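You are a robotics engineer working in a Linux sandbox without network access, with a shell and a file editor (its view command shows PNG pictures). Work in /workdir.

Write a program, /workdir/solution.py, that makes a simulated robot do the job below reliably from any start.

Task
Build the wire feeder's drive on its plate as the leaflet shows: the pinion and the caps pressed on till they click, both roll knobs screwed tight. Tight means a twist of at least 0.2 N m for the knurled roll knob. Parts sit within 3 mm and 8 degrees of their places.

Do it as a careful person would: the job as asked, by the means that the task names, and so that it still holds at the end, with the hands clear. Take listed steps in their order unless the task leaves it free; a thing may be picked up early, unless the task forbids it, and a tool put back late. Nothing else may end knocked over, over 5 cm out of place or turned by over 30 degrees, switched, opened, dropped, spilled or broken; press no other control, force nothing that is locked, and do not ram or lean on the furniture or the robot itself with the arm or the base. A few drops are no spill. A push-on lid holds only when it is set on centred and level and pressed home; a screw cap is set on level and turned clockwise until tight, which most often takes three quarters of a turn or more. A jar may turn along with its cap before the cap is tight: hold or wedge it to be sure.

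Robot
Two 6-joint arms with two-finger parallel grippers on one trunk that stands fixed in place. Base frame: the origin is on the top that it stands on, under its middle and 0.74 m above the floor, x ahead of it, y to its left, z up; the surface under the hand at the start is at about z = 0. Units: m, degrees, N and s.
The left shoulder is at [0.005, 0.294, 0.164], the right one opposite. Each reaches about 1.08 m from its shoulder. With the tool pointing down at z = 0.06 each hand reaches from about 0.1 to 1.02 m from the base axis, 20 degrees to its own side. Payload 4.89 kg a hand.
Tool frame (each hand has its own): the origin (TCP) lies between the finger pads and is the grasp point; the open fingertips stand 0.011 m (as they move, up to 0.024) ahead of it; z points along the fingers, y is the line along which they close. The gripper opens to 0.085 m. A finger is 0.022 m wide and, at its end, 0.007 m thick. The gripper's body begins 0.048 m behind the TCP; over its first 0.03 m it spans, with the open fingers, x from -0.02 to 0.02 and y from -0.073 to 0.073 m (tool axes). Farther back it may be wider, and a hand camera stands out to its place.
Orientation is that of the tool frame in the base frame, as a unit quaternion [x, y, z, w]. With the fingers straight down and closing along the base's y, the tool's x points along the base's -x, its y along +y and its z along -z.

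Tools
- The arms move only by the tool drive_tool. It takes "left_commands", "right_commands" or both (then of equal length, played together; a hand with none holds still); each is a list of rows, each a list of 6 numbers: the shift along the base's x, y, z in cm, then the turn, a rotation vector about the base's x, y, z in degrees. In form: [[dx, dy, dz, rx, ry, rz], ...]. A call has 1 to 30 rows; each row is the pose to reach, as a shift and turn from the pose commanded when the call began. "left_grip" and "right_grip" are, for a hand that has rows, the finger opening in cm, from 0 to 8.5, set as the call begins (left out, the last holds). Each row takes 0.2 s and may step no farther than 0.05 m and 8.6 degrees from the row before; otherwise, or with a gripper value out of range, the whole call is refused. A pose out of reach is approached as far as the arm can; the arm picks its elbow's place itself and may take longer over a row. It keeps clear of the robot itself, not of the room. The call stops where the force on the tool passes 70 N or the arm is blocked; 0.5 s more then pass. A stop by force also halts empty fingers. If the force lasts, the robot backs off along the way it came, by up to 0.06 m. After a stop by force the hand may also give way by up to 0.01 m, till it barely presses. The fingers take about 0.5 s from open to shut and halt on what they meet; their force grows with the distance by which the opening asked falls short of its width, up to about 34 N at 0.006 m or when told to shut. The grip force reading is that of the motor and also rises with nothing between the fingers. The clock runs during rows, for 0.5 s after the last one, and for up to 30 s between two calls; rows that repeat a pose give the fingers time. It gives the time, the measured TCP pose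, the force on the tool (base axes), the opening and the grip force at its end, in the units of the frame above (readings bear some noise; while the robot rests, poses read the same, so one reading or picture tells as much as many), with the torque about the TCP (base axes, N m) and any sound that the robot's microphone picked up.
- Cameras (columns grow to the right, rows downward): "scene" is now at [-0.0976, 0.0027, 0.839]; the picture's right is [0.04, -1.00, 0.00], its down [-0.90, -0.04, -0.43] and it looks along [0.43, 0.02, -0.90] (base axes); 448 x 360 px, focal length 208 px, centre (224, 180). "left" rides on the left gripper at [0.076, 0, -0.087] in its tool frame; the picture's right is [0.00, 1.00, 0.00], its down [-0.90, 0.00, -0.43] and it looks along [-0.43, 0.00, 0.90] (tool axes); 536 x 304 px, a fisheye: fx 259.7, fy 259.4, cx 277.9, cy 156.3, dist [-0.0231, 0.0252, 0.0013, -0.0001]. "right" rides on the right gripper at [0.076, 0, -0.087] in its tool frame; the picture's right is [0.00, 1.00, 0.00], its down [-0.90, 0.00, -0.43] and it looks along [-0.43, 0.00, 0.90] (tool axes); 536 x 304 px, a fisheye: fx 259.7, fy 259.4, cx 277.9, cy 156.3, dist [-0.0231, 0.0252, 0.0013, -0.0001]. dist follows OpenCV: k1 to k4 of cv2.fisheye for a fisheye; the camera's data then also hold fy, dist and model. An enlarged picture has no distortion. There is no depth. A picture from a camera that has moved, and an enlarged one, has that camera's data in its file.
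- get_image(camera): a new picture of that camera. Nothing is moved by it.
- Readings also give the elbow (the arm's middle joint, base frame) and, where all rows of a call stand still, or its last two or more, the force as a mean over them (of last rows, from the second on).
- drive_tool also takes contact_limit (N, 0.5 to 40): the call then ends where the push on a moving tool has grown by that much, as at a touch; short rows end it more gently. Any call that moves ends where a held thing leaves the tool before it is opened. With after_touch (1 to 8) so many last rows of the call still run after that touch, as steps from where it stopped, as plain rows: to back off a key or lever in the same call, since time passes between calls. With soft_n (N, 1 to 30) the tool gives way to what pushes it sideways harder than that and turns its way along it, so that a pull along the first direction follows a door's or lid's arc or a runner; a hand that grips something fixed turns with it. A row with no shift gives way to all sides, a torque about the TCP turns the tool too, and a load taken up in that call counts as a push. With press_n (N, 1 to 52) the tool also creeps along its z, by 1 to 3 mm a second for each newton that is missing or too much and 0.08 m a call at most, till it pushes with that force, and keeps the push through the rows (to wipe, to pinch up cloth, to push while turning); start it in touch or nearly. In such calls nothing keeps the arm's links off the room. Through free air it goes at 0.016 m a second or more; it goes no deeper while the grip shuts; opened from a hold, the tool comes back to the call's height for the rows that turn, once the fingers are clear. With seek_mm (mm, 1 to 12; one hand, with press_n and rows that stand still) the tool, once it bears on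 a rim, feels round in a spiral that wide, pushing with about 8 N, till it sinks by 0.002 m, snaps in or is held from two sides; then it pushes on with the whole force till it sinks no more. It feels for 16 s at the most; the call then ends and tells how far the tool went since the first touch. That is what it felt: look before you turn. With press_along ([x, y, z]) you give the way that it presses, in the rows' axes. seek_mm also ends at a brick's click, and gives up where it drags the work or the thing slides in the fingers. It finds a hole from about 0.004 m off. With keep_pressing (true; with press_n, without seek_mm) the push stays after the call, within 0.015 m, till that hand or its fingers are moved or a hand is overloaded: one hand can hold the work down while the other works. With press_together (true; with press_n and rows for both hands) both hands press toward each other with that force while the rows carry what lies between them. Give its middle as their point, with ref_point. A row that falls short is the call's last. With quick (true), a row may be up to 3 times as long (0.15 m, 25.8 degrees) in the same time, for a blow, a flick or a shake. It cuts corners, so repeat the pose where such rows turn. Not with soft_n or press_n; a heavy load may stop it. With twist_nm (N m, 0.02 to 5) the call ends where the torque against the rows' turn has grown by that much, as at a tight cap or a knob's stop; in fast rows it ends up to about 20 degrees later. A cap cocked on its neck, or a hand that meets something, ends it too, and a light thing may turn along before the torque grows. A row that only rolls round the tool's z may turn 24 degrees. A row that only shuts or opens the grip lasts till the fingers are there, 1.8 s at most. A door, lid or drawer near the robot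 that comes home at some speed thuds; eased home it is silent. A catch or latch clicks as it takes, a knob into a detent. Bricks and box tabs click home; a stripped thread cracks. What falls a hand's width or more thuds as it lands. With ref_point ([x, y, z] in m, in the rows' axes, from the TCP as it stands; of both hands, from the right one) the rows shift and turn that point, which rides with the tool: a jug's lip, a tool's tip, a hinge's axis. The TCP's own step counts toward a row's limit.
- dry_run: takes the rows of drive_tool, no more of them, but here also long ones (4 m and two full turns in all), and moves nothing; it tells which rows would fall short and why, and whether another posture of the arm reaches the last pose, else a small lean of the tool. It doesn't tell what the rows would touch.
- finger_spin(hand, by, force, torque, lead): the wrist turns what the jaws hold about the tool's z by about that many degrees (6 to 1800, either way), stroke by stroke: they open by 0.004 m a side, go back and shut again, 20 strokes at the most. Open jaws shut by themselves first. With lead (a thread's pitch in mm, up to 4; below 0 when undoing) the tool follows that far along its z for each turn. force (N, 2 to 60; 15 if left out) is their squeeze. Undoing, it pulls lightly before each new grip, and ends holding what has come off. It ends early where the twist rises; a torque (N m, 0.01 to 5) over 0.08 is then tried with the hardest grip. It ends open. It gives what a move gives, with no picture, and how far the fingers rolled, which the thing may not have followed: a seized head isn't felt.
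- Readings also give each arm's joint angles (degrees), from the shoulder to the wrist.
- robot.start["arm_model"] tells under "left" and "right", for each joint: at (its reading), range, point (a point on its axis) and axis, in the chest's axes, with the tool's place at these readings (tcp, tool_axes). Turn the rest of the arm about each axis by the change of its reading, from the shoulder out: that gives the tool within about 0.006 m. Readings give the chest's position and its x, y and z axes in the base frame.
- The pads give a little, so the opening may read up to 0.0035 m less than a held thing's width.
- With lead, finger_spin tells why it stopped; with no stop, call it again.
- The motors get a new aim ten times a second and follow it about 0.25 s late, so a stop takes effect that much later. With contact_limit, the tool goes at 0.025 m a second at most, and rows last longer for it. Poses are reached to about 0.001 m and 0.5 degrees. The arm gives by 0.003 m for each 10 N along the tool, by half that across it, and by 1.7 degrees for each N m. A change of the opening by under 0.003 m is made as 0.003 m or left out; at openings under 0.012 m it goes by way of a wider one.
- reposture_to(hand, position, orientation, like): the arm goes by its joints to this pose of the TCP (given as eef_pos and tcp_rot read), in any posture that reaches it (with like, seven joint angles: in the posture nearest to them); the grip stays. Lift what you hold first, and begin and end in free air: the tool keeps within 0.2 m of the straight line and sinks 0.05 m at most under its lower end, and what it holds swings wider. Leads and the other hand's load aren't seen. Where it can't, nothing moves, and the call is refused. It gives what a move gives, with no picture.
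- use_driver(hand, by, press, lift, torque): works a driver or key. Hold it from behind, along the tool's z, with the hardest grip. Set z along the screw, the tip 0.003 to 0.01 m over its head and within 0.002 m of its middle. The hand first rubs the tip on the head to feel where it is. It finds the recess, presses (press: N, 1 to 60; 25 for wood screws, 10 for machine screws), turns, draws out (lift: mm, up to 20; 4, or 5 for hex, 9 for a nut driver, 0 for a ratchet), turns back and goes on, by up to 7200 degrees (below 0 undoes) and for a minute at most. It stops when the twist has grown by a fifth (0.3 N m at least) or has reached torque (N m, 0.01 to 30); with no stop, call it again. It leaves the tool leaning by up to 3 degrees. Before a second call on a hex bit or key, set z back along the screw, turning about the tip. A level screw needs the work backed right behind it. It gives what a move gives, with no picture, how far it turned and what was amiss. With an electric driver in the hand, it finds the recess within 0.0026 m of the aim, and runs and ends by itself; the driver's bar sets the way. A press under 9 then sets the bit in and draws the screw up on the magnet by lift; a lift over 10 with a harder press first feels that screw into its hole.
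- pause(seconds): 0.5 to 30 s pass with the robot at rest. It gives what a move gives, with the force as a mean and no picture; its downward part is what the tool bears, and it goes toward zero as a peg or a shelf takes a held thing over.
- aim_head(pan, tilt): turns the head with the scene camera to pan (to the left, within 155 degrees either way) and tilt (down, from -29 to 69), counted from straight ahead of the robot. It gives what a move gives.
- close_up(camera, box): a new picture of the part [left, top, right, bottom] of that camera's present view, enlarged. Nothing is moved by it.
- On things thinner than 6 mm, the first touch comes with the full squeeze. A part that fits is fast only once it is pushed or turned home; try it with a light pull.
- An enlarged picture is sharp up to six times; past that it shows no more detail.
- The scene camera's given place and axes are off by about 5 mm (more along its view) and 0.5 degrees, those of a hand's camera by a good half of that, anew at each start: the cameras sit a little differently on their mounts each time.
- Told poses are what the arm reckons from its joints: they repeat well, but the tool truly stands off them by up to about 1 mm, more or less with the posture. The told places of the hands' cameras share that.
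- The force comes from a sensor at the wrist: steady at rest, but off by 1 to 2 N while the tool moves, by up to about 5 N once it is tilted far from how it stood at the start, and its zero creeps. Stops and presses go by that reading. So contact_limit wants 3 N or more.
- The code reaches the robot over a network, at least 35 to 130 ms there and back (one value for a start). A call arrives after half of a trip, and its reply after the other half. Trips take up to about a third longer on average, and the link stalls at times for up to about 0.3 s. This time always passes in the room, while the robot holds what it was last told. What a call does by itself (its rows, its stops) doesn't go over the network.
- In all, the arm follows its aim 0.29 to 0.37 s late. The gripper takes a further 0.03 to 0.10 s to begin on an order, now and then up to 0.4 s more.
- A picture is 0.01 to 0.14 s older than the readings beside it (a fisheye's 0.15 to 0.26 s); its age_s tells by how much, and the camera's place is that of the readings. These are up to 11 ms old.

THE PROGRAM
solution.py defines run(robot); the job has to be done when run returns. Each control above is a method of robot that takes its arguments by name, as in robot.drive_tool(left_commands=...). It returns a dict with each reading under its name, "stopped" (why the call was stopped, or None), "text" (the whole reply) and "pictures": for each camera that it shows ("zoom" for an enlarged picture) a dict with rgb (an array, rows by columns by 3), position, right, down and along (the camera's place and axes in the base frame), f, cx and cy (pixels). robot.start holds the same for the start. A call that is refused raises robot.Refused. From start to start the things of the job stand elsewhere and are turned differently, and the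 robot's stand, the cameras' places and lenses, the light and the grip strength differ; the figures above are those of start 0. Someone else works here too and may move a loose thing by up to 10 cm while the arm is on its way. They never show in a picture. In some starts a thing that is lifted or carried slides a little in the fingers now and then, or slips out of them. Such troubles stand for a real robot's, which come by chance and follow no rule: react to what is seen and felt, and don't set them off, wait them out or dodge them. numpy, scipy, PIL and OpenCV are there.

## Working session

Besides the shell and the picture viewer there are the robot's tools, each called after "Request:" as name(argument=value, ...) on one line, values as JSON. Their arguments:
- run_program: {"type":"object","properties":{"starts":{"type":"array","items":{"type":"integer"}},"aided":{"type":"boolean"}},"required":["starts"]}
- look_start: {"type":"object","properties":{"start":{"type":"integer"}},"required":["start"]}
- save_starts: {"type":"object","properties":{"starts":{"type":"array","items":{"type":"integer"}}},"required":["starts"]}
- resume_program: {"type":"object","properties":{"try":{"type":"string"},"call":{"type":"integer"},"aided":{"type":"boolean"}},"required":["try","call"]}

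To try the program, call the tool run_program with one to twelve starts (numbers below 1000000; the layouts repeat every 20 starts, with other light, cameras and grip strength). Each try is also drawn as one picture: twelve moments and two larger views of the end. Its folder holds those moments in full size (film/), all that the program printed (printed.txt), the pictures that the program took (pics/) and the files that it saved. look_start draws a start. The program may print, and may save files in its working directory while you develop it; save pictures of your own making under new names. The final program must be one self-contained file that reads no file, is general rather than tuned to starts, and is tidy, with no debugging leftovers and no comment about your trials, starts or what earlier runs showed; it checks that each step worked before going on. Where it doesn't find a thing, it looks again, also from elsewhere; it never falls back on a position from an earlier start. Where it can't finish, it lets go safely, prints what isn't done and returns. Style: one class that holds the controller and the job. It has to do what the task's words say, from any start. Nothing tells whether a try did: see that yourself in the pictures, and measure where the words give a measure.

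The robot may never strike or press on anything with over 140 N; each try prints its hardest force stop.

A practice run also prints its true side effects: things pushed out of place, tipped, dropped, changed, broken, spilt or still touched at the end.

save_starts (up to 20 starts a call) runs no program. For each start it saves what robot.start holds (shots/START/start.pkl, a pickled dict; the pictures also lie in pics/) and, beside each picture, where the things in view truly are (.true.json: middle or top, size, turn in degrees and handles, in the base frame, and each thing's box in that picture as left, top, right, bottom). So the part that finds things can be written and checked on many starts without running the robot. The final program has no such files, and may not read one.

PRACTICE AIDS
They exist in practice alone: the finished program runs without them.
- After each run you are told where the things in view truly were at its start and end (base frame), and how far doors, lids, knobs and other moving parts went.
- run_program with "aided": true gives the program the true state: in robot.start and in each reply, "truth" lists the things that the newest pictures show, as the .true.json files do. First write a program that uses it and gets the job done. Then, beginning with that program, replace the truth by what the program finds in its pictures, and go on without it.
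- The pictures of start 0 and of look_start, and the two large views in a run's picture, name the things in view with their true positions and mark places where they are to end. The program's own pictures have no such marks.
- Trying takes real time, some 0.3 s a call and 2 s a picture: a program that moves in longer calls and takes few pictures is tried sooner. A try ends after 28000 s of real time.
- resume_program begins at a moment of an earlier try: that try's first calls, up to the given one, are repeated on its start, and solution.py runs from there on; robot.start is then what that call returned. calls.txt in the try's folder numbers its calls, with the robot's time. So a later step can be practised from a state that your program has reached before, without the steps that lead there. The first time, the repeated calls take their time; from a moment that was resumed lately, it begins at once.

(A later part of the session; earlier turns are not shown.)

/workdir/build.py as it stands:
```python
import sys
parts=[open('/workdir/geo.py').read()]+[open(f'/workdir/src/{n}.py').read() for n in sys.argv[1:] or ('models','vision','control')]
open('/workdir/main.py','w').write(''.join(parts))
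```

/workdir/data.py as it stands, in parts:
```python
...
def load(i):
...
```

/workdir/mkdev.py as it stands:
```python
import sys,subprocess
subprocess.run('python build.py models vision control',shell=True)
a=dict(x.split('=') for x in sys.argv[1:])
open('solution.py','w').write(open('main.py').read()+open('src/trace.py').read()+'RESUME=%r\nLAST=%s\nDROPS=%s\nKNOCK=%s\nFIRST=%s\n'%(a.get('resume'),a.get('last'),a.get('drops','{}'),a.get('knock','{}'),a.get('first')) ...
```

View /workdir/tmp/a.png

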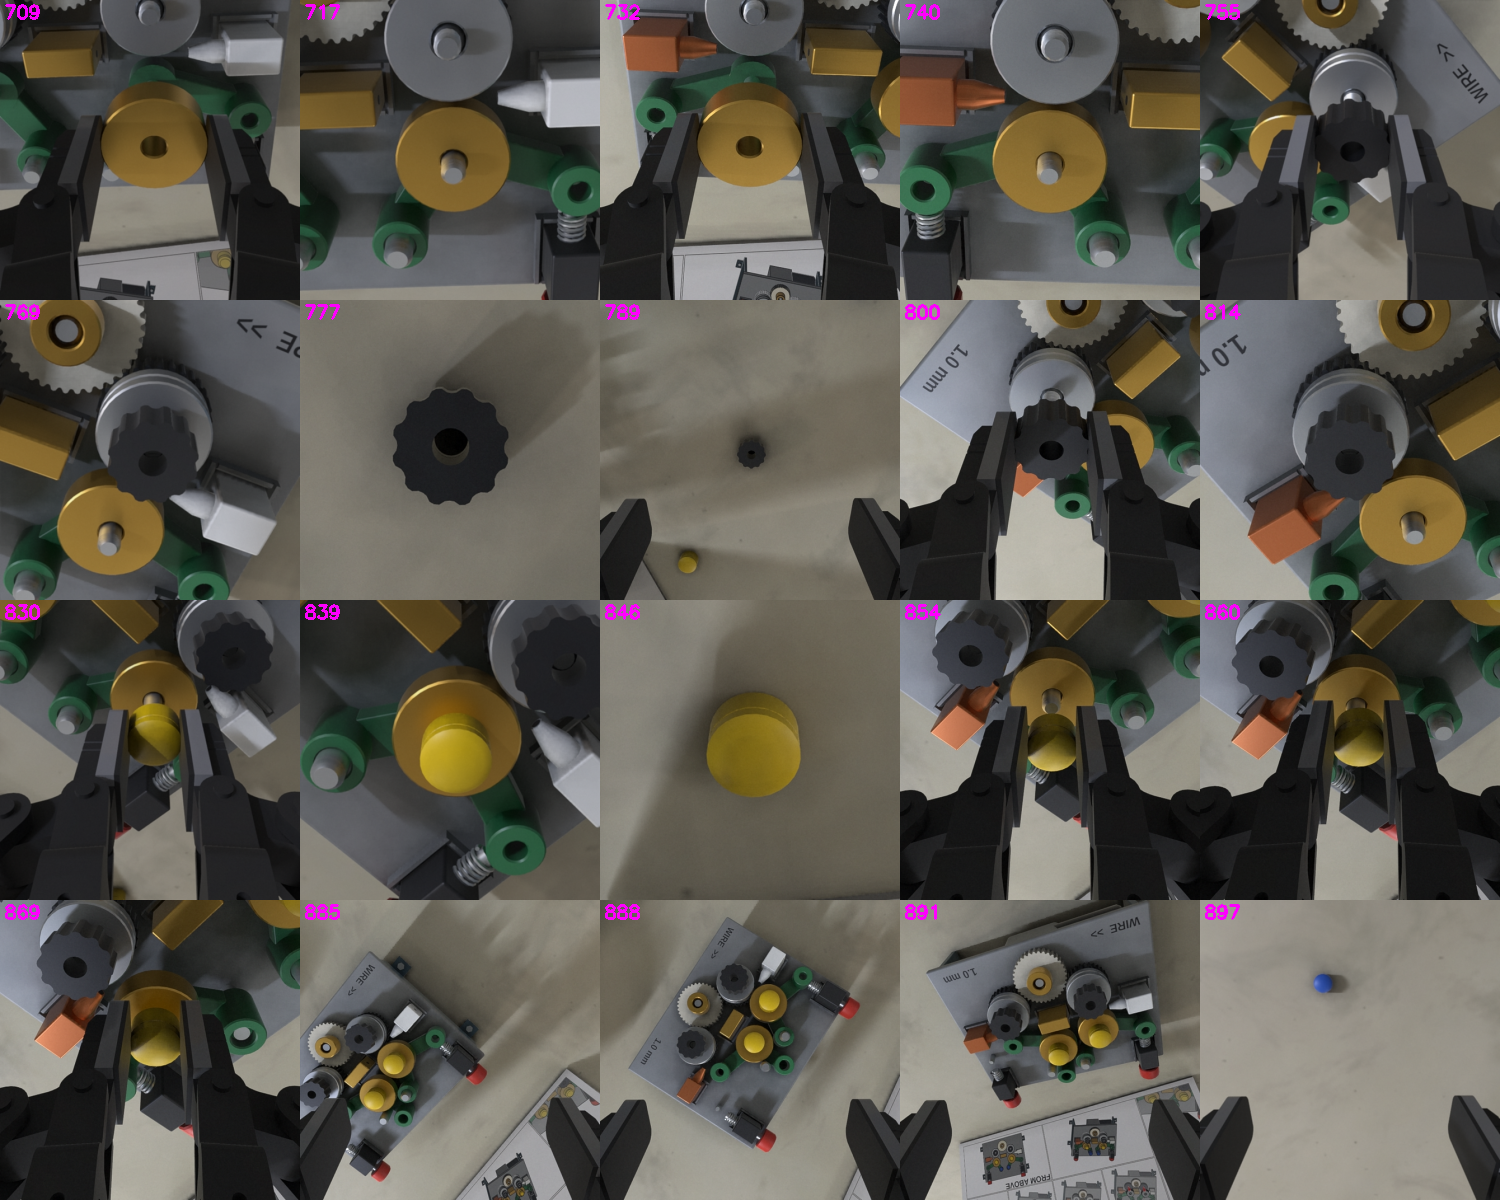

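```bash
cd /workdir && cat src/trace.py; python - <<'E'
import json
for n in (830,839,854,860,869):
    j=json.load(open(f'runs/040_start2006/pics/{n}_zoom.json')); print(n,j['position'])
E
grep -n close_up runs/040_start2006/calls.txt | wc -l; sed -n 755,815p runs/040_start2006/calls.txt | tr '\n' ';'
```

```text
# ---- development trace
import os, pickle, time, sys, traceback
T0 = time.time(); B = []; COUNT = [0]; TRUTH = [[]]
NAMES = {PINION.name: 'motor pinion', GEAR.name: 'roll gear', INLET.name: 'inlet wire guide', CENTRE.name: 'centre wire guide',
         OUTLET.name: 'outlet wire guide', FEED_ROLL.name: 'grooved feed roll', PRESSURE_ROLL.name: 'plain pressure roll', KNOB.name: 'knurled roll knob'}
LOG = open('log.txt', 'w', buffering=1)
def log(*a):
    print('%6.1f %5d' % (B[0].state['time_s'], time.time() - T0), *a, file=LOG)
def r1(v, k=1000): return (np.array(v) * k).round(1).tolist()
def overlay(view, items, tag):
    im = np.ascontiguousarray(view.rgb[..., ::-1]).copy()
    for body, frame, others, text in items:
        for u, v in pixels(view, moved(frame, body.points[contour(view, body, frame, others)])):
            cv2.circle(im, (int(round(u * 8)), int(round(v * 8))), 7, (0, 0, 255), -1, cv2.LINE_AA, 3)
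        if text: cv2.putText(im, text, tuple(int(x) for x in np.clip(pixels(view, frame[:3, 3]), -999, 9999)), 0, 0.5, (255, 0, 255))
    COUNT[0] += 1; cv2.imwrite('o%03d_%s.jpg' % (COUNT[0], tag), im, [1, 80]); return COUNT[0]
def keep(view, n, **more):
    b = B[0]
    pickle.dump(dict(view=Record(frame=view.frame, focal=view.focal, centre=view.centre, lens=None, rgb=cv2.imencode('.png', view.rgb)[1], robot=view.robot, cache={}),
                     tool=b.tool(), opening=b.opening(), plate=b.plate[b.hand], hand=b.hand, fitted=len(b.fitted), leaflet=b.leaflet and b.leaflet[0][1], truth=TRUTH[0], **more), open('v%03d.pkl' % n, 'wb'))
def tilt_of(f): return round(float(np.degrees(np.arccos(np.clip(f[2, 2], -1, 1)))), 1)
def against(k, frame):
    m = moved(frame, k.middle); ts = [t for t in TRUTH[0] if t['name'] == NAMES.get(k.name, k.name)]
    t = min(ts, key=lambda t: np.linalg.norm(t['centre'] - m), default=None)
    return t and (r1(t['centre'] - m), t['tilt'], k.symmetry and round((t['yaw'] - yaw_of(frame) + 180) % 360 - 180, 1))
def ptext(p): return p and (p.kind.name, r1(middle_of(p)), 'tilt', tilt_of(p.frame), 'score', round(float(p.score), 2), 'truth', against(p.kind, p.frame))
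_locate = locate
def locate(view, k, frame, reach, spread, others=(), *a, **kw):
    out, q = _locate(view, k, frame, reach, spread, others, *a, **kw)
    tag = sys._getframe(1).f_code.co_name
    n = overlay(view, [(k.looks[-1], out, others, '')], tag)
    keep(view, n, kind=k.name, start=frame, out=out)
    log('    locate', tag, 'o%d' % n, 'q %.2f' % q, 'shift', r1(out[:3, 3] - frame[:3, 3]), 'yaw %.1f' % yaw_of(out @ inverse(frame)), 'tilt', tilt_of(out), 'truth', against(k, out))
    return out, q
def traced(name, show):
    inner = getattr(WireDriveBuilder, name)
    def outer(self, *a, **k):
        t = time.process_time()
        try: out = inner(self, *a, **k)
        except Exception as e:
            log('  !!', name, type(e).__name__, e); raise
        text = show(self, out, *a, **k)
        if text is not None: log(' ', name, text, *(['cpu %.1f' % (time.process_time() - t)] if time.process_time() - t > 1.5 else []))
        return out
    setattr(WireDriveBuilder, name, outer)
def show_call(s, out, control, **k):
    st = (out.get('stopped') or ''); st = '' if 'changed by as much' in st else st
    if st or 'as far as the arm can' in out['text'] or out.get('heard') or control == 'finger_spin' or 'press_n' in k:
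        return control, k.get('press_n'), 'SHORT' * ('as far as the arm can' in out['text']) + st[:150], out.get('heard'), out.get('fingers rolled'), r1(s.here()[:3]), s.state[s.hand + '_ft_force'], s.opening()
def show_observe(s, out, view):
    items = [(p.kind.body, p.frame, (), '%s %.2f' % (p.kind.name[:6], p.score)) for p in s.loose if inside(view, pixels(view, p.frame[:3, 3]))]
    n = overlay(view, items, 'observe'); keep(view, n, astray=s.astray and s.astray.name)
    bad = [ptext(p) for p in s.loose if inside(view, pixels(view, p.frame[:3, 3])) and p.kind is not PIVOT_CAP and
           (not (t := against(p.kind, p.frame)) or np.linalg.norm(t[0]) > 8 or t[2] and abs(t[2]) % (p.kind.symmetry - 10) > 10)]
    return 'o%d' % n, len(s.loose), 'guesses', [round(float(g.score), 2) for g in (out.guesses if out else [])[:4]], *(['ODD', bad] if bad else [])
def sx(t): return r1(t[:3]) + r1(t[3:], 1)
for name, show in dict(call=show_call, observe=show_observe,
        calibrate=lambda s, o, p: (s.hand, r1(s.plate[s.hand][:3, 3]), round(yaw_of(s.plate[s.hand]), 2), r1(s.mount_error[s.hand][:3])),
        find_fixtures=lambda s, o: ('leaflet', r1(s.leaflet[0][1][:3, 3]), round(yaw_of(s.leaflet[0][1]), 1)),
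        survey=lambda s, o, *a: (len(s.loose), [k.name for k in KINDS if not s.accounted_for(k)]),
        look_at=lambda s, o, p, *a: (s.hand, r1(p), sx(s.here()), o is not None),
        tell_up=lambda s, o, p: ptext(p), examine=lambda s, o, *a: ptext(o) or 'none', confirm=lambda s, o, *a: None if o else 'none', find=lambda s, o, k: ptext(o), recover=lambda s, o, k: '',
        plan_fitting=lambda s, o, p, seat: o and (sx(o.stance), round(o.merit, 1), o.hold.width) or 'none',
        plan_moving=lambda s, o, p: o and (sx(o.stance), round(o.merit, 1), o.hold.width, o.gap) or 'none',
        spare_place=lambda s, o: (sx(o.stance), tilt_of(o.goal)),
        pick=lambda s, o, p, g: s.opening(), set_aside=lambda s, o: sx(s.here()),
        feel_down=lambda s, o, t: (r1(o), s.opening()), aim=lambda s, o, g: (sx(o), r1(s.room(o, s.held.hold.width + RELEASE_GAP, s.fixtures()))),
        insert=lambda s, o, *a: None, inspect=lambda s, o: o, seated=lambda s, o, *a: o, feel_seated=lambda s, o, *a: 'ok', push=lambda s, o, seat, f: (seat.name, s.hand, o), let_go=lambda s, o: '', travel=lambda s, o, *a: None,
        reaches=lambda s, o, *a: None if o else ('NO', [sx(t) for t in a])).items():
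    traced(name, show)
_complete = WireDriveBuilder.complete
def complete(self, seat):
    n = [i for i, x in enumerate(SEATS) if x is seat][0]
    if LAST is not None and n >= LAST: raise LookupError('practice limit')
    self.call('pause', seconds=0.5)
    log('SEAT', n, seat.name)
    pickle.dump(dict(hand=self.hand, plate=self.plate, mount_error=self.mount_error, mount=self.mount, scene_error=self.scene_error, shoulder=self.shoulder, lens=self.lens,
                     leaflet=self.leaflet[0][1], loose=[(p.kind.name, p.frame, p.score) for p in self.loose], n=n), open('seat%02d.pkl' % n, 'wb'))
    if n in KNOCK:
        # practice of the inspection: the program itself takes a fitted part out and drops it
        victim = SEATS[KNOCK.pop(n)]; fitted = self.fitted; self.fitted = [x for x in fitted if x is not victim]
        part = Record(kind=victim.kind, frame=self.plate[self.hand] @ victim.frame); grasps = self.upright_grasps(part)
        if grasps:
            g = grasps[0]; self.travel(g.stance + UP * HOVER, g.hold.width + RELEASE_GAP); self.move(g.stance); self.set_grip(0)
            rng = np.random.default_rng(int(abs(self.plate['left'][0, 3]) * 1e7) + n)
            self.move(g.stance + UP * 0.03); self.move(g.stance + (*rng.uniform(-0.02, 0.02, 2), 0.03, rng.uniform(-25, 25), 0)); self.set_grip(OPEN); self.move(lifted(self.here()))
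            log('STAGED KNOCK', victim.name)
        self.fitted = fitted; self.inspect(); return
    try: _complete(self, seat)
    except LookupError as e:
        if not DROPS: raise
        log('GAVE UP', seat.name, e); print('gave up', seat.name); self.let_go(); self.to_fit.remove(seat)
WireDriveBuilder.complete = complete
_insert = WireDriveBuilder.insert; STAGED = set()
def insert(self, seat):
    # practice of the recovery: the program itself opens the fingers on the way
    n = SEATS.index(seat)
    if n in DROPS and n not in STAGED:
        STAGED.add(n); rng = np.random.default_rng(int(abs(self.plate['left'][0, 3]) * 1e7) + n)
        ways = self.seatings(self.held, seat); a, b = self.here(), self.raised(ways[0].stance + UP * (seat.entry + 0.006))
        share = rng.uniform(*DROPS[n][:2]); way = self.raised(self.eased(a + (b - a) * share + (0, 0, rng.uniform(0, 0.04) * len(DROPS[n][2:]), 0, sum(rng.uniform(-60, 45) for _ in DROPS[n][2:]))))
        self.travel(way); log('STAGED DROP', seat.name, round(share, 2), sx(way))
        held, self.held = self.held, None
        self.drive([[0, 0, 0, 0, 0, 0]] * 4, self.opening() + 0.012); self.set_grip(0); self.held = held; self.set_grip(0)
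    return _insert(self, seat)
WireDriveBuilder.insert = insert
def run(robot):
    close_up = robot.close_up
    def wrapped(**k):
        r = close_up(**k); TRUTH[0] = r.get('truth') or []; return r
    robot.close_up = wrapped
    if RESUME:
        now = dict(robot.start); robot.start = pickle.load(open('/workdir/shots/0/start.pkl', 'rb'))
    if DROPS: globals()['ATTEMPTS'] = 5
    b = WireDriveBuilder(robot); B.append(b)
    if RESUME:
        d = pickle.load(open(RESUME, 'rb')); b.state.update(now); n = d.pop('n'); b.fitted = SEATS[:n]; b.to_fit = SEATS[n:]; b.leaflet = [(LEAFLET_STAND, d.pop('leaflet'))]
        b.loose = [Record(kind=[k for k in KINDS if k.name == n][0], frame=f, score=sc) for n, f, sc in d.pop('loose')]
        b.__dict__.update(d); b.find_fixtures = lambda: None
        survey = b.survey
        def once(e): b.survey = survey
        b.survey = once
    if FIRST: b.to_fit = SEATS[FIRST:]
    try: b.build()
    except Exception: log(traceback.format_exc()); raise
    log('END')
830 [0.2758, -0.0153, 0.2226]
839 [0.2774, -0.0148, 0.2533]
854 [0.2753, 0.0166, 0.2219]
860 [0.2737, 0.0213, 0.2179]
869 [0.2715, 0.0217, 0.2211]
233
755 1824.1 s drive_tool;756 1824.2 s close_up;757 1828.1 s dry_run;758 1831.0 s drive_tool;759 1831.1 s close_up;760 1832.2 s drive_tool;761 1835.6 s drive_tool;762 1837.1 s drive_tool;763 1838.4 s drive_tool;764 1839.2 s dry_run;765 1843.4 s drive_tool;766 1844.7 s drive_tool;767 1844.8 s close_up;768 1845.9 s drive_tool;769 1847.1 s drive_tool;770 1848.2 s drive_tool;771 1850.2 s drive_tool;772 1852.5 s drive_tool;773 1854.3 s drive_tool;774 1855.6 s drive_tool;775 1857.3 s drive_tool;776 1857.4 s close_up;777 1862.7 s drive_tool;778 1862.8 s dry_run;779 1866.5 s drive_tool;780 1866.6 s close_up;781 1870.4 s dry_run;782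 1875.3 s drive_tool;783 1875.4 s close_up;784 1877.2 s drive_tool;785 1880.6 s drive_tool;786 1882.1 s drive_tool;787 1883.4 s drive_tool;788 1884.1 s dry_run;789 1888.9 s drive_tool;790 1890.2 s drive_tool;791 1890.2 s close_up;792 1891.4 s drive_tool;793 1892.6 s drive_tool;794 1894.9 s drive_tool;795 1896.0 s drive_tool;796 1897.2 s drive_tool;797 1897.2 s close_up;798 1898.4 s drive_tool;799 1899.5 s drive_tool;800 1900.7 s drive_tool;801 1901.8 s drive_tool;802 1908.5 s drive_tool;803 1910.8 s drive_tool;804 1911.9 s drive_tool;805 1913.2 s drive_tool;806 1913.3 s close_up;807 1914.5 s drive_tool;808 1915.6 s drive_tool;809 1916.7 s drive_tool;810 1917.9 s drive_tool;811 1926.5 s drive_tool;812 1928.8 s drive_tool;813 1929.9 s drive_tool;814 1931.6 s drive_tool;815 1932.0 s dry_run;
```

```bash
cd /workdir && python mkdev.py && tail -5 solution.py
```

```text
RESUME=None
LAST=None
DROPS={}
KNOCK={}
FIRST=None
```

Request:
run_program(starts=[2006,426], aided=true)

```text
start 2006: the program ran to its end; ended at 2032 s after 887 calls; force stops 0; side effects: none; picture: runs/041_start2006/film.png
truly, at the start (base frame, m): centre wire guide middle [0.166, -0.113, 0.014], turned -69.0 degrees; inlet wire guide middle [0.238, 0.224, 0.013], turned -77.0 degrees; outlet wire guide middle [0.22, -0.287, 0.013], turned -76.0 degrees; roll gear middle [0.362, 0.181, 0.005], turned -94.0 degrees; grooved feed roll middle [0.318, 0.26, 0.007], turned -72.0 degrees; plain pressure roll middle [0.324, 0.34, 0.007], turned -61.0 degrees; left pressure arm middle [0.458, 0.159, 0.017], turned -97.0 degrees; spring tensioner middle [0.389, 0.419, 0.012], turned -109.0 degrees; roll gear middle [0.332, -0.186, 0.005], turned -67.0 degrees; grooved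 feed roll middle [0.321, -0.253, 0.007], turned -99.0 degrees; plain pressure roll middle [0.323, -0.322, 0.007], turned -99.0 degrees; right pressure arm middle [0.411, -0.204, 0.017], turned -107.0 degrees; spring tensioner middle [0.335, -0.389, 0.012], turned -96.0 degrees; motor pinion middle [0.185, 0.156, 0.011], turned -69.0 degrees; knurled roll knob middle [0.189, 0.341, 0.009], turned -86.0 degrees; axle cap middle [0.548, 0.208, 0.007], turned -81.0 degrees
truly, at the end (base frame, m): centre wire guide middle [0.31, 0.0, 0.08], turned -90.0 degrees; inlet wire guide middle [0.31, 0.072, 0.079], turned -90.0 degrees; outlet wire guide middle [0.31, -0.072, 0.079], turned 90.0 degrees; roll gear middle [0.29, -0.038, 0.071], turned -152.0 degrees; grooved feed roll middle [0.29, -0.038, 0.083], turned -64.0 degrees; plain pressure roll middle [0.331, -0.038, 0.083], turned -63.0 degrees; left pressure arm middle [0.346, 0.051, 0.083], turned -91.0 degrees; spring tensioner middle [0.383, -0.082, 0.078], turned -90.0 degrees; roll gear middle [0.29, 0.038, 0.071], turned -12.0 degrees; grooved feed roll middle [0.29, 0.038, 0.083], turned -19.0 degrees; plain pressure roll middle [0.33, 0.039, 0.083], turned -91.0 degrees; right pressure arm middle [0.346, -0.05, 0.083], turned -89.0 degrees; spring tensioner middle [0.383, 0.082, 0.078], turned -90.0 degrees; motor pinion middle [0.268, 0.0, 0.077], turned -76.0 degrees; knurled roll knob middle [0.29, -0.038, 0.099], turned -126.0 degrees; axle cap middle [0.331, -0.038, 0.098], turned -32.0 degrees
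outlet guide: it slipped out of the fingers
outlet guide: it does not go on to its place
outlet guide: it does not go on to its place
inlet guide: it does not go on to its place
inlet guide: it slipped out of the fingers
right pressure roll: it slipped out of the fingers
The wire drive is built.

start 426: the program ran to its end; ended at 1408 s after 621 calls; force stops 0; side effects: none; picture: runs/041_start426/film.png
truly, at the start (base frame, m): centre wire guide middle [0.166, -0.113, 0.014], turned -69.0 degrees; inlet wire guide middle [0.238, 0.224, 0.013], turned -77.0 degrees; outlet wire guide middle [0.22, -0.287, 0.013], turned -76.0 degrees; roll gear middle [0.362, 0.18, 0.005], turned -94.0 degrees; grooved feed roll middle [0.318, 0.26, 0.007], turned -72.0 degrees; plain pressure roll middle [0.324, 0.34, 0.007], turned -61.0 degrees; left pressure arm middle [0.458, 0.159, 0.017], turned -97.0 degrees; spring tensioner middle [0.389, 0.419, 0.012], turned -109.0 degrees; roll gear middle [0.332, -0.187, 0.005], turned -67.0 degrees; grooved feed roll middle [0.321, -0.253, 0.007], turned -99.0 degrees; plain pressure roll middle [0.323, -0.322, 0.007], turned -99.0 degrees; right pressure arm middle [0.411, -0.204, 0.017], turned -107.0 degrees; spring tensioner middle [0.335, -0.389, 0.012], turned -96.0 degrees; motor pinion middle [0.185, 0.156, 0.011], turned -69.0 degrees; knurled roll knob middle [0.19, 0.34, 0.009], turned -86.0 degrees; axle cap middle [0.548, 0.208, 0.007], turned -81.0 degrees
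truly, at the end (base frame, m): centre wire guide middle [0.31, 0.0, 0.08], turned -90.0 degrees; inlet wire guide middle [0.31, 0.072, 0.079], turned -90.0 degrees; outlet wire guide middle [0.31, -0.072, 0.079], turned 90.0 degrees; roll gear middle [0.29, -0.038, 0.071], turned -155.0 degrees; grooved feed roll middle [0.29, -0.038, 0.083], turned -151.0 degrees; plain pressure roll middle [0.331, -0.038, 0.083], turned -69.0 degrees; left pressure arm middle [0.346, 0.05, 0.083], turned -90.0 degrees; spring tensioner middle [0.383, -0.082, 0.078], turned -90.0 degrees; roll gear middle [0.29, 0.038, 0.071], turned -10.0 degrees; grooved feed roll middle [0.29, 0.038, 0.083], turned -107.0 degrees; plain pressure roll middle [0.331, 0.038, 0.083], turned -91.0 degrees; right pressure arm middle [0.346, -0.051, 0.083], turned -89.0 degrees; spring tensioner middle [0.383, 0.082, 0.078], turned -90.0 degrees; motor pinion middle [0.268, 0.0, 0.077], turned -76.0 degrees; knurled roll knob middle [0.29, -0.038, 0.099], turned -116.0 degrees; axle cap middle [0.33, -0.039, 0.098], turned -32.0 degrees
The wire drive is built.
```

```bash
cd /workdir; cp main.py solution.py; tail -2 runs/041_start2006/log.txt; tail -1 runs/041_start426/log.txt; grep -n -E "SEAT|locate aim| aim |feel_down|call |!!|push" runs/041_start2006/log.txt | cut -c1-220 | sed -n 20,135p
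```

```text
2027.8  2548   inspect True cpu 9.1
2032.1  2553 END
1408.4  1799 END
66: 229.2   228   feel_down (-1.6, 0.0473)
69: 239.8   239   feel_down (4.7, 0.0367)
76: 257.0   257   feel_down (-1.0, 0.0263)
78: 262.9   264   !! call RuntimeError it slipped out of the fingers
79: 262.9   264   !! travel RuntimeError it slipped out of the fingers
80: 262.9   264   !! insert RuntimeError it slipped out of the fingers
93: 303.6   317   feel_down (-1.8, 0.026)
95: 315.2   336     locate aim o31 q 0.68 shift [0.7, -0.0, -3.9] yaw -0.0 tilt 0.2 truth ([0.2, 0.5, -2.8], 4, np.float64(0.4))
96: 315.2   336   aim ([308.8, -78.6, 105.5, 90.3, 0.1], 8.0)
97: 320.5   343   feel_down (3.6, 0.016)
98: 322.8   347   call ('drive_tool', 10, '', None, None, [309.0, -79.3, 109.0], [-0.6, -5.8, 9.1], 0.016)
99: 325.2   351     locate aim o32 q 0.67 shift [-0.0, -0.0, -0.7] yaw -0.0 tilt 0.4 truth ([-0.3, 0.3, -2.5], 4, np.float64(-0.2))
100: 325.2   351   aim ([308.9, -78.2, 105.6, 90.3, 0.2], 8.0)
101: 329.9   359   feel_down (8.6, 0.016)
102: 339.1   375   call ('drive_tool', 10, 'stopped in row 8 (right hand): it sank and bears again, or is held from two sides; the commanded pose is now the measured one', None, None, [310.1, -80.7, 109.2], [-0.2, -0.4, 
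103: 341.4   378   call ('drive_tool', 10, '', None, None, [310.1, -80.5, 109.1], [-1.8, -1.1, 8.4], 0.016)
104: 343.8   383     locate aim o33 q 0.70 shift [-0.1, -0.1, -0.1] yaw -0.0 tilt 0.5 truth ([-0.1, 1.2, -3.0], 4, np.float64(-0.2))
105: 343.8   383   aim ([308.8, -78.2, 105.5, 90.3, 0.4], 8.0)
106: 348.6   390   feel_down (8.5, 0.016)
107: 353.2   397   call ('drive_tool', 10, 'stopped in row 8 (right hand): it sank and bears again, or is held from two sides; the commanded pose is now the measured one', None, None, [309.3, -79.8, 109.1], [0.6, 0.1, 1.
108: 355.5   400   call ('drive_tool', 10, '', None, None, [309.4, -79.8, 109.0], [-1.2, -1.5, 8.9], 0.016)
109: 356.7   402   !! insert RuntimeError it does not go on to its place
111: 368.1   420   feel_down (8.2, 0.016)
123: 399.4   461   feel_down (-0.9, 0.026)
125: 409.4   476     locate aim o37 q 0.73 shift [0.7, 0.1, -1.9] yaw 0.0 tilt 0.2 truth ([-0.3, 0.7, -1.1], 2, np.float64(0.5))
126: 409.4   476   aim ([308.9, -77.2, 102.6, 90.3, -0.0], 7.4)
127: 414.2   482   feel_down (8.2, 0.016)
128: 416.6   484   call ('drive_tool', 10, '', None, None, [309.5, -77.3, 110.8], [-1.1, -1.4, 8.9], 0.016)
129: 418.9   488     locate aim o38 q 0.66 shift [0.0, 0.0, 0.3] yaw 0.0 tilt 0.4 truth ([-0.3, 1.6, -3.7], 2, np.float64(-0.2))
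130: 418.9   488   aim ([308.7, -77.1, 102.6, 90.2, -0.1], 7.4)
131: 423.7   494   feel_down (8.5, 0.016)
132: 428.9   501   call ('drive_tool', 10, 'stopped in row 8 (right hand): it sank and bears again, or is held from two sides; the commanded pose is now the measured one', None, None, [309.5, -79.7, 105.9], [0.1, -0.6, 1
133: 431.2   504   call ('drive_tool', 10, '', None, None, [309.7, -79.7, 105.8], [-1.8, -1.8, 8.6], 0.016)
134: 433.6   508     locate aim o39 q 0.71 shift [0.2, 0.1, -0.1] yaw 0.0 tilt 0.2 truth ([-0.8, 1.5, -3.5], 2, np.float64(-0.1))
135: 433.6   509   aim ([308.7, -77.2, 102.6, 90.3, -0.4], 7.4)
136: 438.4   514   feel_down (8.4, 0.016)
137: 447.5   529   call ('drive_tool', 10, 'stopped in row 8 (right hand): it sank and bears again, or is held from two sides; the commanded pose is now the measured one', None, None, [309.9, -78.1, 106.1], [0.5, -2.0, 1
138: 449.8   532   call ('drive_tool', 10, '', None, None, [309.9, -78.2, 105.9], [-1.5, -2.1, 8.5], 0.016)
139: 450.9   534   !! insert RuntimeError it does not go on to its place
141: 462.4   547   feel_down (8.4, 0.016)
153: 494.5   590   feel_down (-1.0, 0.026)
155: 504.3   603     locate aim o43 q 0.75 shift [0.6, -0.0, 0.3] yaw 0.0 tilt 0.5 truth ([0.3, 0.6, 0.2], 1, np.float64(0.0))
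156: 504.3   603   aim ([308.8, -78.6, 102.4, 90.3, -0.0], 7.2)
157: 507.2   607   feel_down (3.1, 0.016)
158: 509.5   610   call ('drive_tool', 10, '', None, None, [309.4, -79.7, 102.3], [-2.8, -3.2, 11.0], 0.016)
159: 518.4   619   feel_down (2.4, 0.0)
160: 520.7   622   call ('drive_tool', 10, '', None, None, [309.6, -78.9, 115.2], [-1.2, -1.5, 8.4], 0.0)
161: 522.0   623   push ('outlet guide', 'right', np.True_)
168: 533.6   639   feel_down (2.5, 0.0)
169: 535.9   642   call ('drive_tool', 10, '', None, None, [309.9, -78.4, 115.3], [-1.5, -1.6, 8.8], 0.0)
170: 537.2   643   push ('outlet guide', 'right', np.True_)
172: 538.3   643 SEAT 4 centre guide
178: 550.4   660   feel_down (-0.4, 0.0224)
180: 558.7   671     locate aim o49 q 0.80 shift [1.1, 0.0, 1.6] yaw 0.0 tilt 0.4 truth ([0.4, 0.0, -1.2], 0, np.float64(179.9))
181: 558.7   671   aim ([308.9, -0.8, 103.6, 90.3, -0.0], 3.4)
182: 564.0   678   feel_down (0.3, 0.012)
183: 572.7   686   feel_down (2.6, 0.0)
184: 575.0   689   call ('drive_tool', 10, '', None, None, [310.0, 0.4, 116.2], [-1.2, -1.5, 8.3], 0.0)
185: 576.4   691   push ('centre guide', 'right', np.True_)
188: 578.7   694 SEAT 5 inlet guide
194: 597.3   714   feel_down (-1.2, 0.026)
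196: 605.5   727     locate aim o53 q 0.74 shift [-0.3, -0.0, -2.4] yaw 0.0 tilt 0.3 truth ([1.1, 0.3, 0.4], 0, np.float64(-0.2))
197: 605.5   727   aim ([309.5, 76.8, 101.7, -89.9, -0.1], 6.7)
198: 610.4   733   feel_down (7.0, 0.016)
199: 612.7   736   call ('drive_tool', 10, '', None, None, [310.0, 76.8, 108.6], [-1.0, 0.7, 9.2], 0.016)
200: 615.0   740     locate aim o54 q 0.60 shift [-0.8, -0.0, 2.5] yaw 0.0 tilt 0.3 truth ([1.4, -1.5, -3.9], 1, np.float64(-0.2))
201: 615.0   741   aim ([310.5, 78.8, 101.7, -89.8, -0.1], 6.7)
202: 620.0   747   feel_down (5.5, 0.016)
203: 626.8   756   call ('drive_tool', 10, 'stopped in row 8 (left hand): it sank and bears again, or is held from two sides; the commanded pose is now the measured one', None, None, [309.2, 81.0, 104.1], [-0.7, -1.0, 0.
204: 629.1   758   call ('drive_tool', 10, '', None, None, [309.5, 80.8, 103.9], [-1.6, 0.0, 10.3], 0.016)
205: 631.5   762     locate aim o55 q 0.65 shift [0.6, 0.0, -2.1] yaw 0.0 tilt 0.4 truth ([1.3, -0.2, 0.8], 1, np.float64(-0.0))
206: 631.5   762   aim ([309.6, 77.5, 101.7, -89.9, -0.1], 6.7)
207: 636.3   769   feel_down (7.2, 0.016)
208: 640.7   775   call ('drive_tool', 10, 'stopped in row 8 (left hand): it sank and bears again, or is held from two sides; the commanded pose is now the measured one', None, None, [309.3, 79.9, 103.9], [0.0, -0.6, 1.7
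209: 643.0   778   call ('drive_tool', 10, '', None, None, [309.6, 79.7, 103.7], [-1.4, 1.5, 9.0], 0.016)
210: 644.1   780   !! insert RuntimeError it does not go on to its place
212: 649.9   788   !! call RuntimeError it slipped out of the fingers
213: 649.9   788   !! travel RuntimeError it slipped out of the fingers
214: 649.9   788   !! set_aside RuntimeError it slipped out of the fingers
215: 649.9   788   !! let_go RuntimeError it slipped out of the fingers
216: 649.9   788   !! recover RuntimeError it slipped out of the fingers
229: 760.6   970   feel_down (-1.2, 0.0255)
231: 768.4   982     locate aim o60 q 0.72 shift [-0.0, -0.0, -0.9] yaw -0.0 tilt 0.2 truth ([1.2, 0.6, 1.4], 1, np.float64(-0.3))
232: 768.4   982   aim ([309.6, 78.0, 101.8, -89.8, 0.0], 6.9)
233: 773.6   989   feel_down (0.4, 0.016)
234: 782.0   997   feel_down (2.7, 0.0)
235: 784.3  1000   call ('drive_tool', 10, '', None, None, [309.0, 78.5, 115.3], [-2.1, 0.7, 8.7], 0.0)
236: 785.6  1002   push ('inlet guide', 'left', np.True_)
243: 803.7  1026   feel_down (2.4, 0.0)
244: 806.0  1029   call ('drive_tool', 10, '', None, None, [309.7, -79.1, 115.2], [-1.2, -0.8, 8.8], 0.0)
245: 807.4  1031   push ('outlet guide', 'right', np.True_)
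250: 819.3  1047   feel_down (2.6, 0.0)
251: 821.6  1050   call ('drive_tool', 10, '', None, None, [309.3, 0.2, 116.2], [-1.4, -2.3, 11.0], 0.0)
252: 822.9  1051   push ('centre guide', 'right', np.True_)
257: 839.9  1074   feel_down (2.9, 0.0)
258: 842.2  1078   call ('drive_tool', 10, '', None, None, [309.0, 79.2, 115.5], [-2.3, 0.8, 8.5], 0.0)
259: 843.6  1079   push ('inlet guide', 'left', np.True_)
261: 844.6  1080 SEAT 6 left pressure arm
267: 860.8  1100   feel_down (-1.5, 0.0185)
269: 867.7  1111     locate aim o70 q 0.86 shift [-0.1, -0.2, -1.0] yaw 0.2 tilt 0.6 truth ([0.6, 1.0, 1.6], 0, np.float64(-0.7))
270: 867.7  1111   aim ([330.6, 37.4, 103.6, -32.8, -0.5], 5.3)
271: 875.0  1121   feel_down (0.2, 0.0081)
274: 881.1  1127 SEAT 7 right pressure arm
280: 902.3  1153   feel_down (-0.9, 0.0179)
282: 909.4  1164     locate aim o74 q 0.91 shift [0.5, -0.5, -0.6] yaw 0.1 tilt 0.0 truth ([0.1, -0.8, 1.4], 0, np.float64(-0.5))
283: 909.4  1164   aim ([329.6, -37.6, 104.3, 36.3, -0.0], 4.0)
284: 916.7  1173   feel_down (0.2, 0.0081)
287: 922.5  1180 SEAT 8 left spring tensioner
293: 936.2  1197   feel_down (-1.0, 0.0277)
295: 946.0  1212     locate aim o78 q 0.74 shift [0.0, -0.2, -0.4] yaw 0.0 tilt 0.2 truth ([1.3, 0.1, 0.6], 0, np.float64(-0.4))
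296: 946.0  1212   aim ([379.8, 82.2, 99.2, 0.2, 0.4], 4.2)
297: 951.8  1220   feel_down (0.1, 0.0179)
298: 960.2  1228   feel_down (2.7, 0.0)
299: 962.6  1231   call ('drive_tool', 10, '', None, None, [379.1, 82.5, 113.2], [-1.3, -1.6, 9.9], 0.0)
300: 963.9  1233   push ('left spring tensioner', 'right', np.True_)
303: 966.2  1237 SEAT 9 right spring tensioner
```

```bash
cd /workdir && cat src/vision.py | sed -n 1,330p
```

```text
def colour_labels(view):
    """For each pixel, the colour of HUES that it is nearest to, against the bare bench round it, lit or in shadow."""
    light = cv2.GaussianBlur(np.log(view.rgb.astype(np.float32) + 8), (0, 0), 0.8)
    light -= np.median(light[view.bench], 0)
    bare = (view.bench & ~grown(sharp_pixels(view), 6)).astype(np.float32)
    around = cv2.GaussianBlur(light * bare[..., None], (0, 0), 18) / (cv2.GaussianBlur(bare, (0, 0), 18) + 0.03)[..., None]
    light -= around - around.mean(2, keepdims=True) / 2
    hue = light[..., (0, 2)] - light[..., 1:2]
    labels = np.linalg.norm(hue[..., None, :] - list(HUES.values()), axis=-1).argmin(-1)
    labels[(labels <= LABEL["pale"]) & (light.mean(2) < np.where(labels == LABEL["pale"], -0.45, -0.9))] = LABEL["black"]
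    return labels


def likeness(labels, colour):
    """How far each label counts as this colour: white and steel take on the hue of the bench that lights them."""
    return (labels == LABEL[colour]) + 0.4 * (colour == "pale") * (labels == LABEL["table"])


def grown(mask, by):
    return cv2.dilate(mask.astype(np.uint8), None, iterations=int(by)) > 0


def on_mask(view, mask, points):
    places = pixels(view, points)
    within = inside(view, places)
    columns, rows = np.round(places * within[:, None]).astype(int).T
    return within & mask[rows, columns]


def shown(view, free, part_kind, frame):
    """The share of a part that falls on the free pixels of a view."""
    return on_mask(view, free, moved(frame, part_kind.body.points)).mean()


def colour_support(view, free, part_kind, frame):
    """From 0 to 1, how well the colours in and round the part's outline suit its kind."""
    mask = silhouette(view, [(part_kind.body, frame)])
    inner, outer = ~grown(~mask, 1) & free, grown(mask, 5) & ~grown(mask, 2) & free
    if min(inner.sum(), outer.sum()) < 10 or shown(view, free, part_kind, frame) < 0.75:
        return 0.0
    labels, own = view.labels[inner], [LABEL[colour] for colour in part_kind.palette]
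    foreign = np.mean((labels >= LABEL["brass"]) & ~np.isin(labels, own))
    spill = view.labels[outer] == own[0]
    if own[0] < LABEL["brass"]:
        foreign *= 2
        spill = 0.6 * spill * (np.abs(toned(view, 1.0)[outer, 1] - np.median(toned(view, 1.0)[inner, 1])) < 0.15)
    enough = min(1, *((likeness(labels, colour).mean() + 0.01) / (least + 0.01) for colour, least in part_kind.palette.items()))
    return enough ** 1.5 * (1 - spill.mean()) * np.clip(1.4 - 2 * foreign, 0, 1)


def peaks(mask, radius):
    """The pixels round which a patch of about that radius (pixels) has much of the mask."""
    density = cv2.GaussianBlur(mask.astype(np.float32), (0, 0), 0.6 * radius)
    rows, columns = np.nonzero((density == cv2.dilate(density, None, iterations=int(radius))) & (density > 0.14))
    return np.stack([columns, rows], 1)[np.argsort(-density[rows, columns])]


def over_plate(plate, points, margin):
    return np.all(np.abs(moved(inverse(plate), points)[..., :2]) < PLATE_HALF + margin, -1)


def middle_of(part):
    return moved(part.frame, part.kind.middle)


def close_to(part, point, within):
    return np.linalg.norm(middle_of(part) - point) < within


def standing(part):
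    """Whether a part stands on the bench the right way up."""
    return part.frame[2, 2] > np.cos(np.radians(9)) and abs(part.frame[2, 3]) < 0.004


def clash(part, other):
    gap = np.linalg.norm(middle_of(part) - middle_of(other))
    if gap > part.kind.radius + other.kind.radius:
        return False
    return (gap < (0.024 if part.kind is other.kind else 0.012)
            or distance(moved(part.frame, part.kind.body.points), [(other.kind.body, other.frame)]) < -2.5 * MM)


def distinct(parts, eye=None):
    """The parts, without those that stand where an earlier one does or, seen from the eye, in line with it."""
    def in_line(part, other):
        return eye is not None and np.linalg.norm(np.cross(middle_of(other) - eye, unit(middle_of(part) - eye))) < 0.012

    kept = []
    for part in parts:
        if not any(in_line(part, other) or clash(part, other) for other in kept):
            kept.append(part)
    return kept


def trials_round(part_kind, frame, body, play):
    """Turns of a part that a fine search has to try: within its play (degrees) either way, or across one tooth."""
    if part_kind.symmetry:
        return spun(frame, np.arange(-(play // 2), play // 2 + 1) * 2, part_kind.middle)
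    return [frame @ flat(0, 0, 0, step * 72 / part_kind.teeth) for step in range(1 if body is part_kind.body else 5)]


def snapped(view, part_kind, frame, reach, play, others):
    """The pose near this one at which a part agrees best with the picture's edges, and how well it does."""
    return max((search(view, body, trials_round(part_kind, frame, body, play), reach, 0.0007, others)
                for body in part_kind.looks), key=lambda result: result[1])


def bench_pixels(view, bench):
    """The pixels of an enlarged picture that look toward the bench, past the robot."""
    ground = landing(view, np.moveaxis(np.indices(view.rgb.shape[:2])[::-1], 0, -1), 0) - bench
    on_bench = np.all((ground[..., :2] > BENCH[0]) & (ground[..., :2] < BENCH[1]), -1)
    return on_bench & ~grown(silhouette(view, view.robot), 1)


def sharp_pixels(view):
    return np.linalg.norm(edge_field(view, 1.0), axis=2) > 0.6


def outline_masks(view, bodies):
    """For each of eight directions, the pixels near which an edge of the bodies runs about that way."""
    masks = np.zeros((8, *view.rgb.shape[:2]), bool)
    for body, frame in bodies:
        if len(index := contour(view, body, frame)):
            places, _, across = edge_axes(view, body, frame, index)
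            masks[(direction(across) + [[-1], [0], [1]]) % 8, *np.round(places).astype(int).T[::-1]] = True
    return np.array([grown(mask, 2) for mask in masks])


def direction(across):
    return np.round(np.arctan2(*across.T) * 8 / np.pi).astype(int) % 8


def spot_standing(view, screens):
    """Guesses at the parts that stand on the bench."""
    size = pixel_size(view, landing(view, view.centre, 0))
    busy = view.bench & grown(sharp_pixels(view), 0.007 / size)
    for part_kind in KINDS:
        halves = np.array_split(np.arange(0, part_kind.symmetry or 1, min(15, 0.36 / part_kind.radius)),
                                4 if part_kind.symmetry else 1)
        for place in peaks(busy * likeness(view.labels, next(iter(part_kind.palette))), part_kind.spot_radius / size)[:8]:
            start = pose(landing(view, place, part_kind.spot[2]) - part_kind.spot)
            rough = [search(view, part_kind.body, spun(start, yaws, part_kind.spot), 0.004 + 0.6 * part_kind.spot_radius,
                            0.002, screens) for yaws in halves]
            for frame, score in rough:
                if score > max(0.15, 0.75 * max(score for _, score in rough)):
                    frame, score = snapped(view, part_kind, frame, 0.002, 6, screens)
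                    yield Record(kind=part_kind, frame=frame, score=score * colour_support(view, view.bench, part_kind, frame))


def fallen_score(view, part_kind, frame, screens=()):
    """From 0 to 1, how well a view shows a part with this pose by other edges than those of the assembly."""
    match, eye = find_edges(view, part_kind.body, frame, 2 * MM), view.frame[:3, 3]
    if match is None:
        return 0.0
    points = moved(frame, match.points)
    columns, rows = np.round(pixels(view, points)).astype(int).T
    fresh = ~view.outlines[direction(match.across), rows, columns] & ~hidden(points, eye, screens, 0.0)
    sharp = match.weight * (np.abs(misfit(match, frame)) < 1.3 * match.size)
    # A disc seen edge on is no more than a strip, and strips are everywhere.
    disc_shaped = part_kind.two_faced and not part_kind.symmetry
    telling = min(1.0, 0.55 + abs(frame[:3, 2] @ unit(eye - frame[:3, 3]))) if disc_shaped else 1.0
    return telling * colour_support(view, view.in_sight, part_kind, frame) * (sharp @ fresh) / max(fresh.sum(), len(fresh) / 2)


def refined(views, part_kind, frame):
    """A rough pose, free to tilt, after fitting first the part's plain shape and then its teeth to the views."""
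    views = [view.source for view in views]
    for body, reaches in ((part_kind.body, (4, 3, 2)), (part_kind.looks[-1], (1.5, 1.2, 0.8))):
        if body is not part_kind.body:
            frame, _ = search(views[0], body, trials_round(part_kind, frame, body, 0), 0.0014, 0.0007)
        frame, _ = fit(views, body, frame, (3, 3, 3, 8, 8, 8), reaches, (), pose(moved(frame, part_kind.middle)))
    return frame


def spot_fallen(view, assembly, part_kind):
    """Guesses at parts of one kind that lie in any way, on the bench or on the assembly."""
    size, middle = pixel_size(view, landing(view, view.centre, 0)), part_kind.middle
    own = sum(likeness(view.labels, colour) for colour in part_kind.palette)
    unexplained = own * view.in_sight * grown(sharp_pixels(view) & ~view.outlines.any(0) & grown(own > 0, 1), 0.003 / size)
    places = peaks(unexplained, 0.8 * part_kind.radius / size)
    low, high = landing(view, places, 0.012), landing(view, places, PLATE_HEIGHT + 0.02)
    raised = hidden(low, view.frame[:3, 3], assembly)
    for centre in np.where(raised[:, None], high, low)[~raised | over_plate(assembly[0][1], high, 0.012)][:8]:
        rough = [search(view, part_kind.body,
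                        spun(pose(centre, attitude) @ pose(-middle), np.arange(0, 360, part_kind.step), middle),
                        0.004 + min(0.02, 0.75 * part_kind.radius), 0.0025) for attitude in part_kind.attitudes]
        # A part seen end on has few edges, and these agree with a picture all too easily.
        rough.sort(key=lambda result: -result[1] * len(contour(view, part_kind.body, result[0])) ** 0.75)
        for frame, _ in rough[:14]:
            if colour_support(view, view.in_sight, part_kind, frame) > 0.1:
                frame = refined([view], part_kind, frame)
                yield Record(kind=part_kind, frame=frame, score=fallen_score(view, part_kind, frame))


def cuts_in(part_kind, frame, obstacles):
    return (distance(moved(frame, part_kind.body.points), obstacles) < -2.5 * MM
            or distance(moved(frame, part_kind.core), obstacles) < -0.5 * MM)


def triangulate(views, guess, obstacles):
    """Makes a guess from the first view fit the second one too; it has to rest on the obstacles, not cut into them."""
    part_kind, ray = guess.kind, unit(middle_of(guess) - views[0].frame[:3, 3])
    frame = refined(views, part_kind, search(views[1], part_kind.body, [guess.frame], 0.035, 0.0015, obstacles, ray[None])[0])
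    sunk, *ways = (pose((0, 0, lift * MM)) @ frame for lift in (-9, 0, 2, 4))
    ways = [way for way in ways if not cuts_in(part_kind, way, obstacles)]
    if not (ways and cuts_in(part_kind, sunk, obstacles)):
        return Record(kind=part_kind, frame=frame, score=0.0)
    return Record(kind=part_kind, frame=ways[0], score=np.mean([fallen_score(view, part_kind, frame, obstacles) for view in views]))


def bore_contrast(view, frame):
    """How much darker the centre guide's bore is than the place where it would be if the guide were upside down."""
    end = 13.6 * np.sign(moved(inverse(frame), view.frame[:3, 3])[0])
    places = pixels(view, moved(frame, np.array([ring((end, 0, height), 1, 0, 8) for height in (17, 9.7)]) * MM))
    right, wrong = sample(toned(view, 1.0), places).mean(2).min(1)
    return wrong - right


def coil_contrast(view, frame):
    """How well the stripes on a tensioner follow its spring's turns, which lie half a pitch off if it is upside down."""
    around, along = np.meshgrid(np.radians(np.arange(0, 360, 6)), np.arange(-22.3, -15.9, 0.1), indexing="ij")
    points = np.dstack([5.4 * np.sin(around), along, 11.9 + 5.4 * np.cos(around)]) * MM
    middle = points.mean((0, 1))
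    front = unit(points[:, 32] - middle) @ unit((moved(inverse(frame), view.frame[:3, 3]) - middle) * (1, 0, 1)) > 0.75
    grey = sample(toned(view, 0.8), pixels(view, moved(frame, points[front]))).mean(2)
    grey -= grey.mean(1, keepdims=True)
    return np.mean(grey * np.cos(2 * np.pi * (along + 21.67) / 2.15 - around)[front]) / (grey.std() + 0.001)


# For parts whose outline is the same after these turns about their y axis, the mark that shows which way is up.
UP_MARKS = {CENTRE.name: ((0, 90, 180, 270), bore_contrast), SPRING.name: ((0, 180), coil_contrast)}


def locate(view, part_kind, frame, reach, spread, others=(), basis=None, axes=np.eye(3)[:2]):
    """The exact pose of a part that is within reach of this one along the axes, and how well it fits."""
    starts, body, play = [frame], part_kind.looks[-1], 1.5 * spread[5]
    if reach > 2 * MM:
        starts.append(search(coarser(view, frame[:3, 3], 0.7 * MM), part_kind.body,
                             trials_round(part_kind, frame, part_kind.body, play), reach, 1.5 * MM, others, axes)[0])
    starts = [search(view, body, trials_round(part_kind, start, body, play), 2 * MM, 0.5 * MM, others, axes)[0]
              for start in starts]
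    return max((fit([view], body, start, spread, (1.2, 0.8, 0.6), others, basis) for start in starts),
               key=lambda result: result[1])


def find_plate(view, reach):
    trials = spun(flat(0.33, 0, PLATE_HEIGHT, -90), np.arange(-36, 37, 3))
    frame, _ = search(view, PLATE, trials, reach, 2 * pixel_size(view, trials[0][:3, 3]))
    frame, _ = search(view, PLATE, spun(frame, np.arange(-3, 3.1)), 0.008, 0.001)
    return fit([view], PLATE, frame, (5, 5, 0, 0, 0, 2), (3, 2, 2))


def fit_plate(view, frame):
    """The plate in a near view from a camera that may sit well off its given place, most of all along its view."""
    for depth, yaw, reach, step in ((0.004, 2, 0.02, 0.002), (0.0012, 0.7, 0.003, 0.0008)):
        trials = [pose(view.frame[:3, 2] * depth * n) @ trial for n in range(-4, 5) for trial in spun(frame, (-yaw, 0, yaw))]
        frame, _ = search(view, PLATE, trials, reach, step)
    return fit([view], PLATE, frame, (5, 5, 5, 1, 1, 2), (2, 1.5, 1.2, 0.8))


def find_leaflet(view, plate):
    """The leaflet stands behind the plate and faces the same way, more or less."""
    trials = [trial for x in np.arange(-0.24, 0.25, 0.08)
              for trial in spun(plate @ flat(x, 0.19, -PLATE_HEIGHT), np.arange(-24, 25, 2))]
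    frame, _ = search(view, LEAFLET, trials, 0.08, 0.004, [(PLATE_STAND, plate)])
    return search(view, LEAFLET, spun(frame, np.arange(-2, 2.1, 0.5)), 0.012, 0.001, [(PLATE_STAND, plate)])[0]
```

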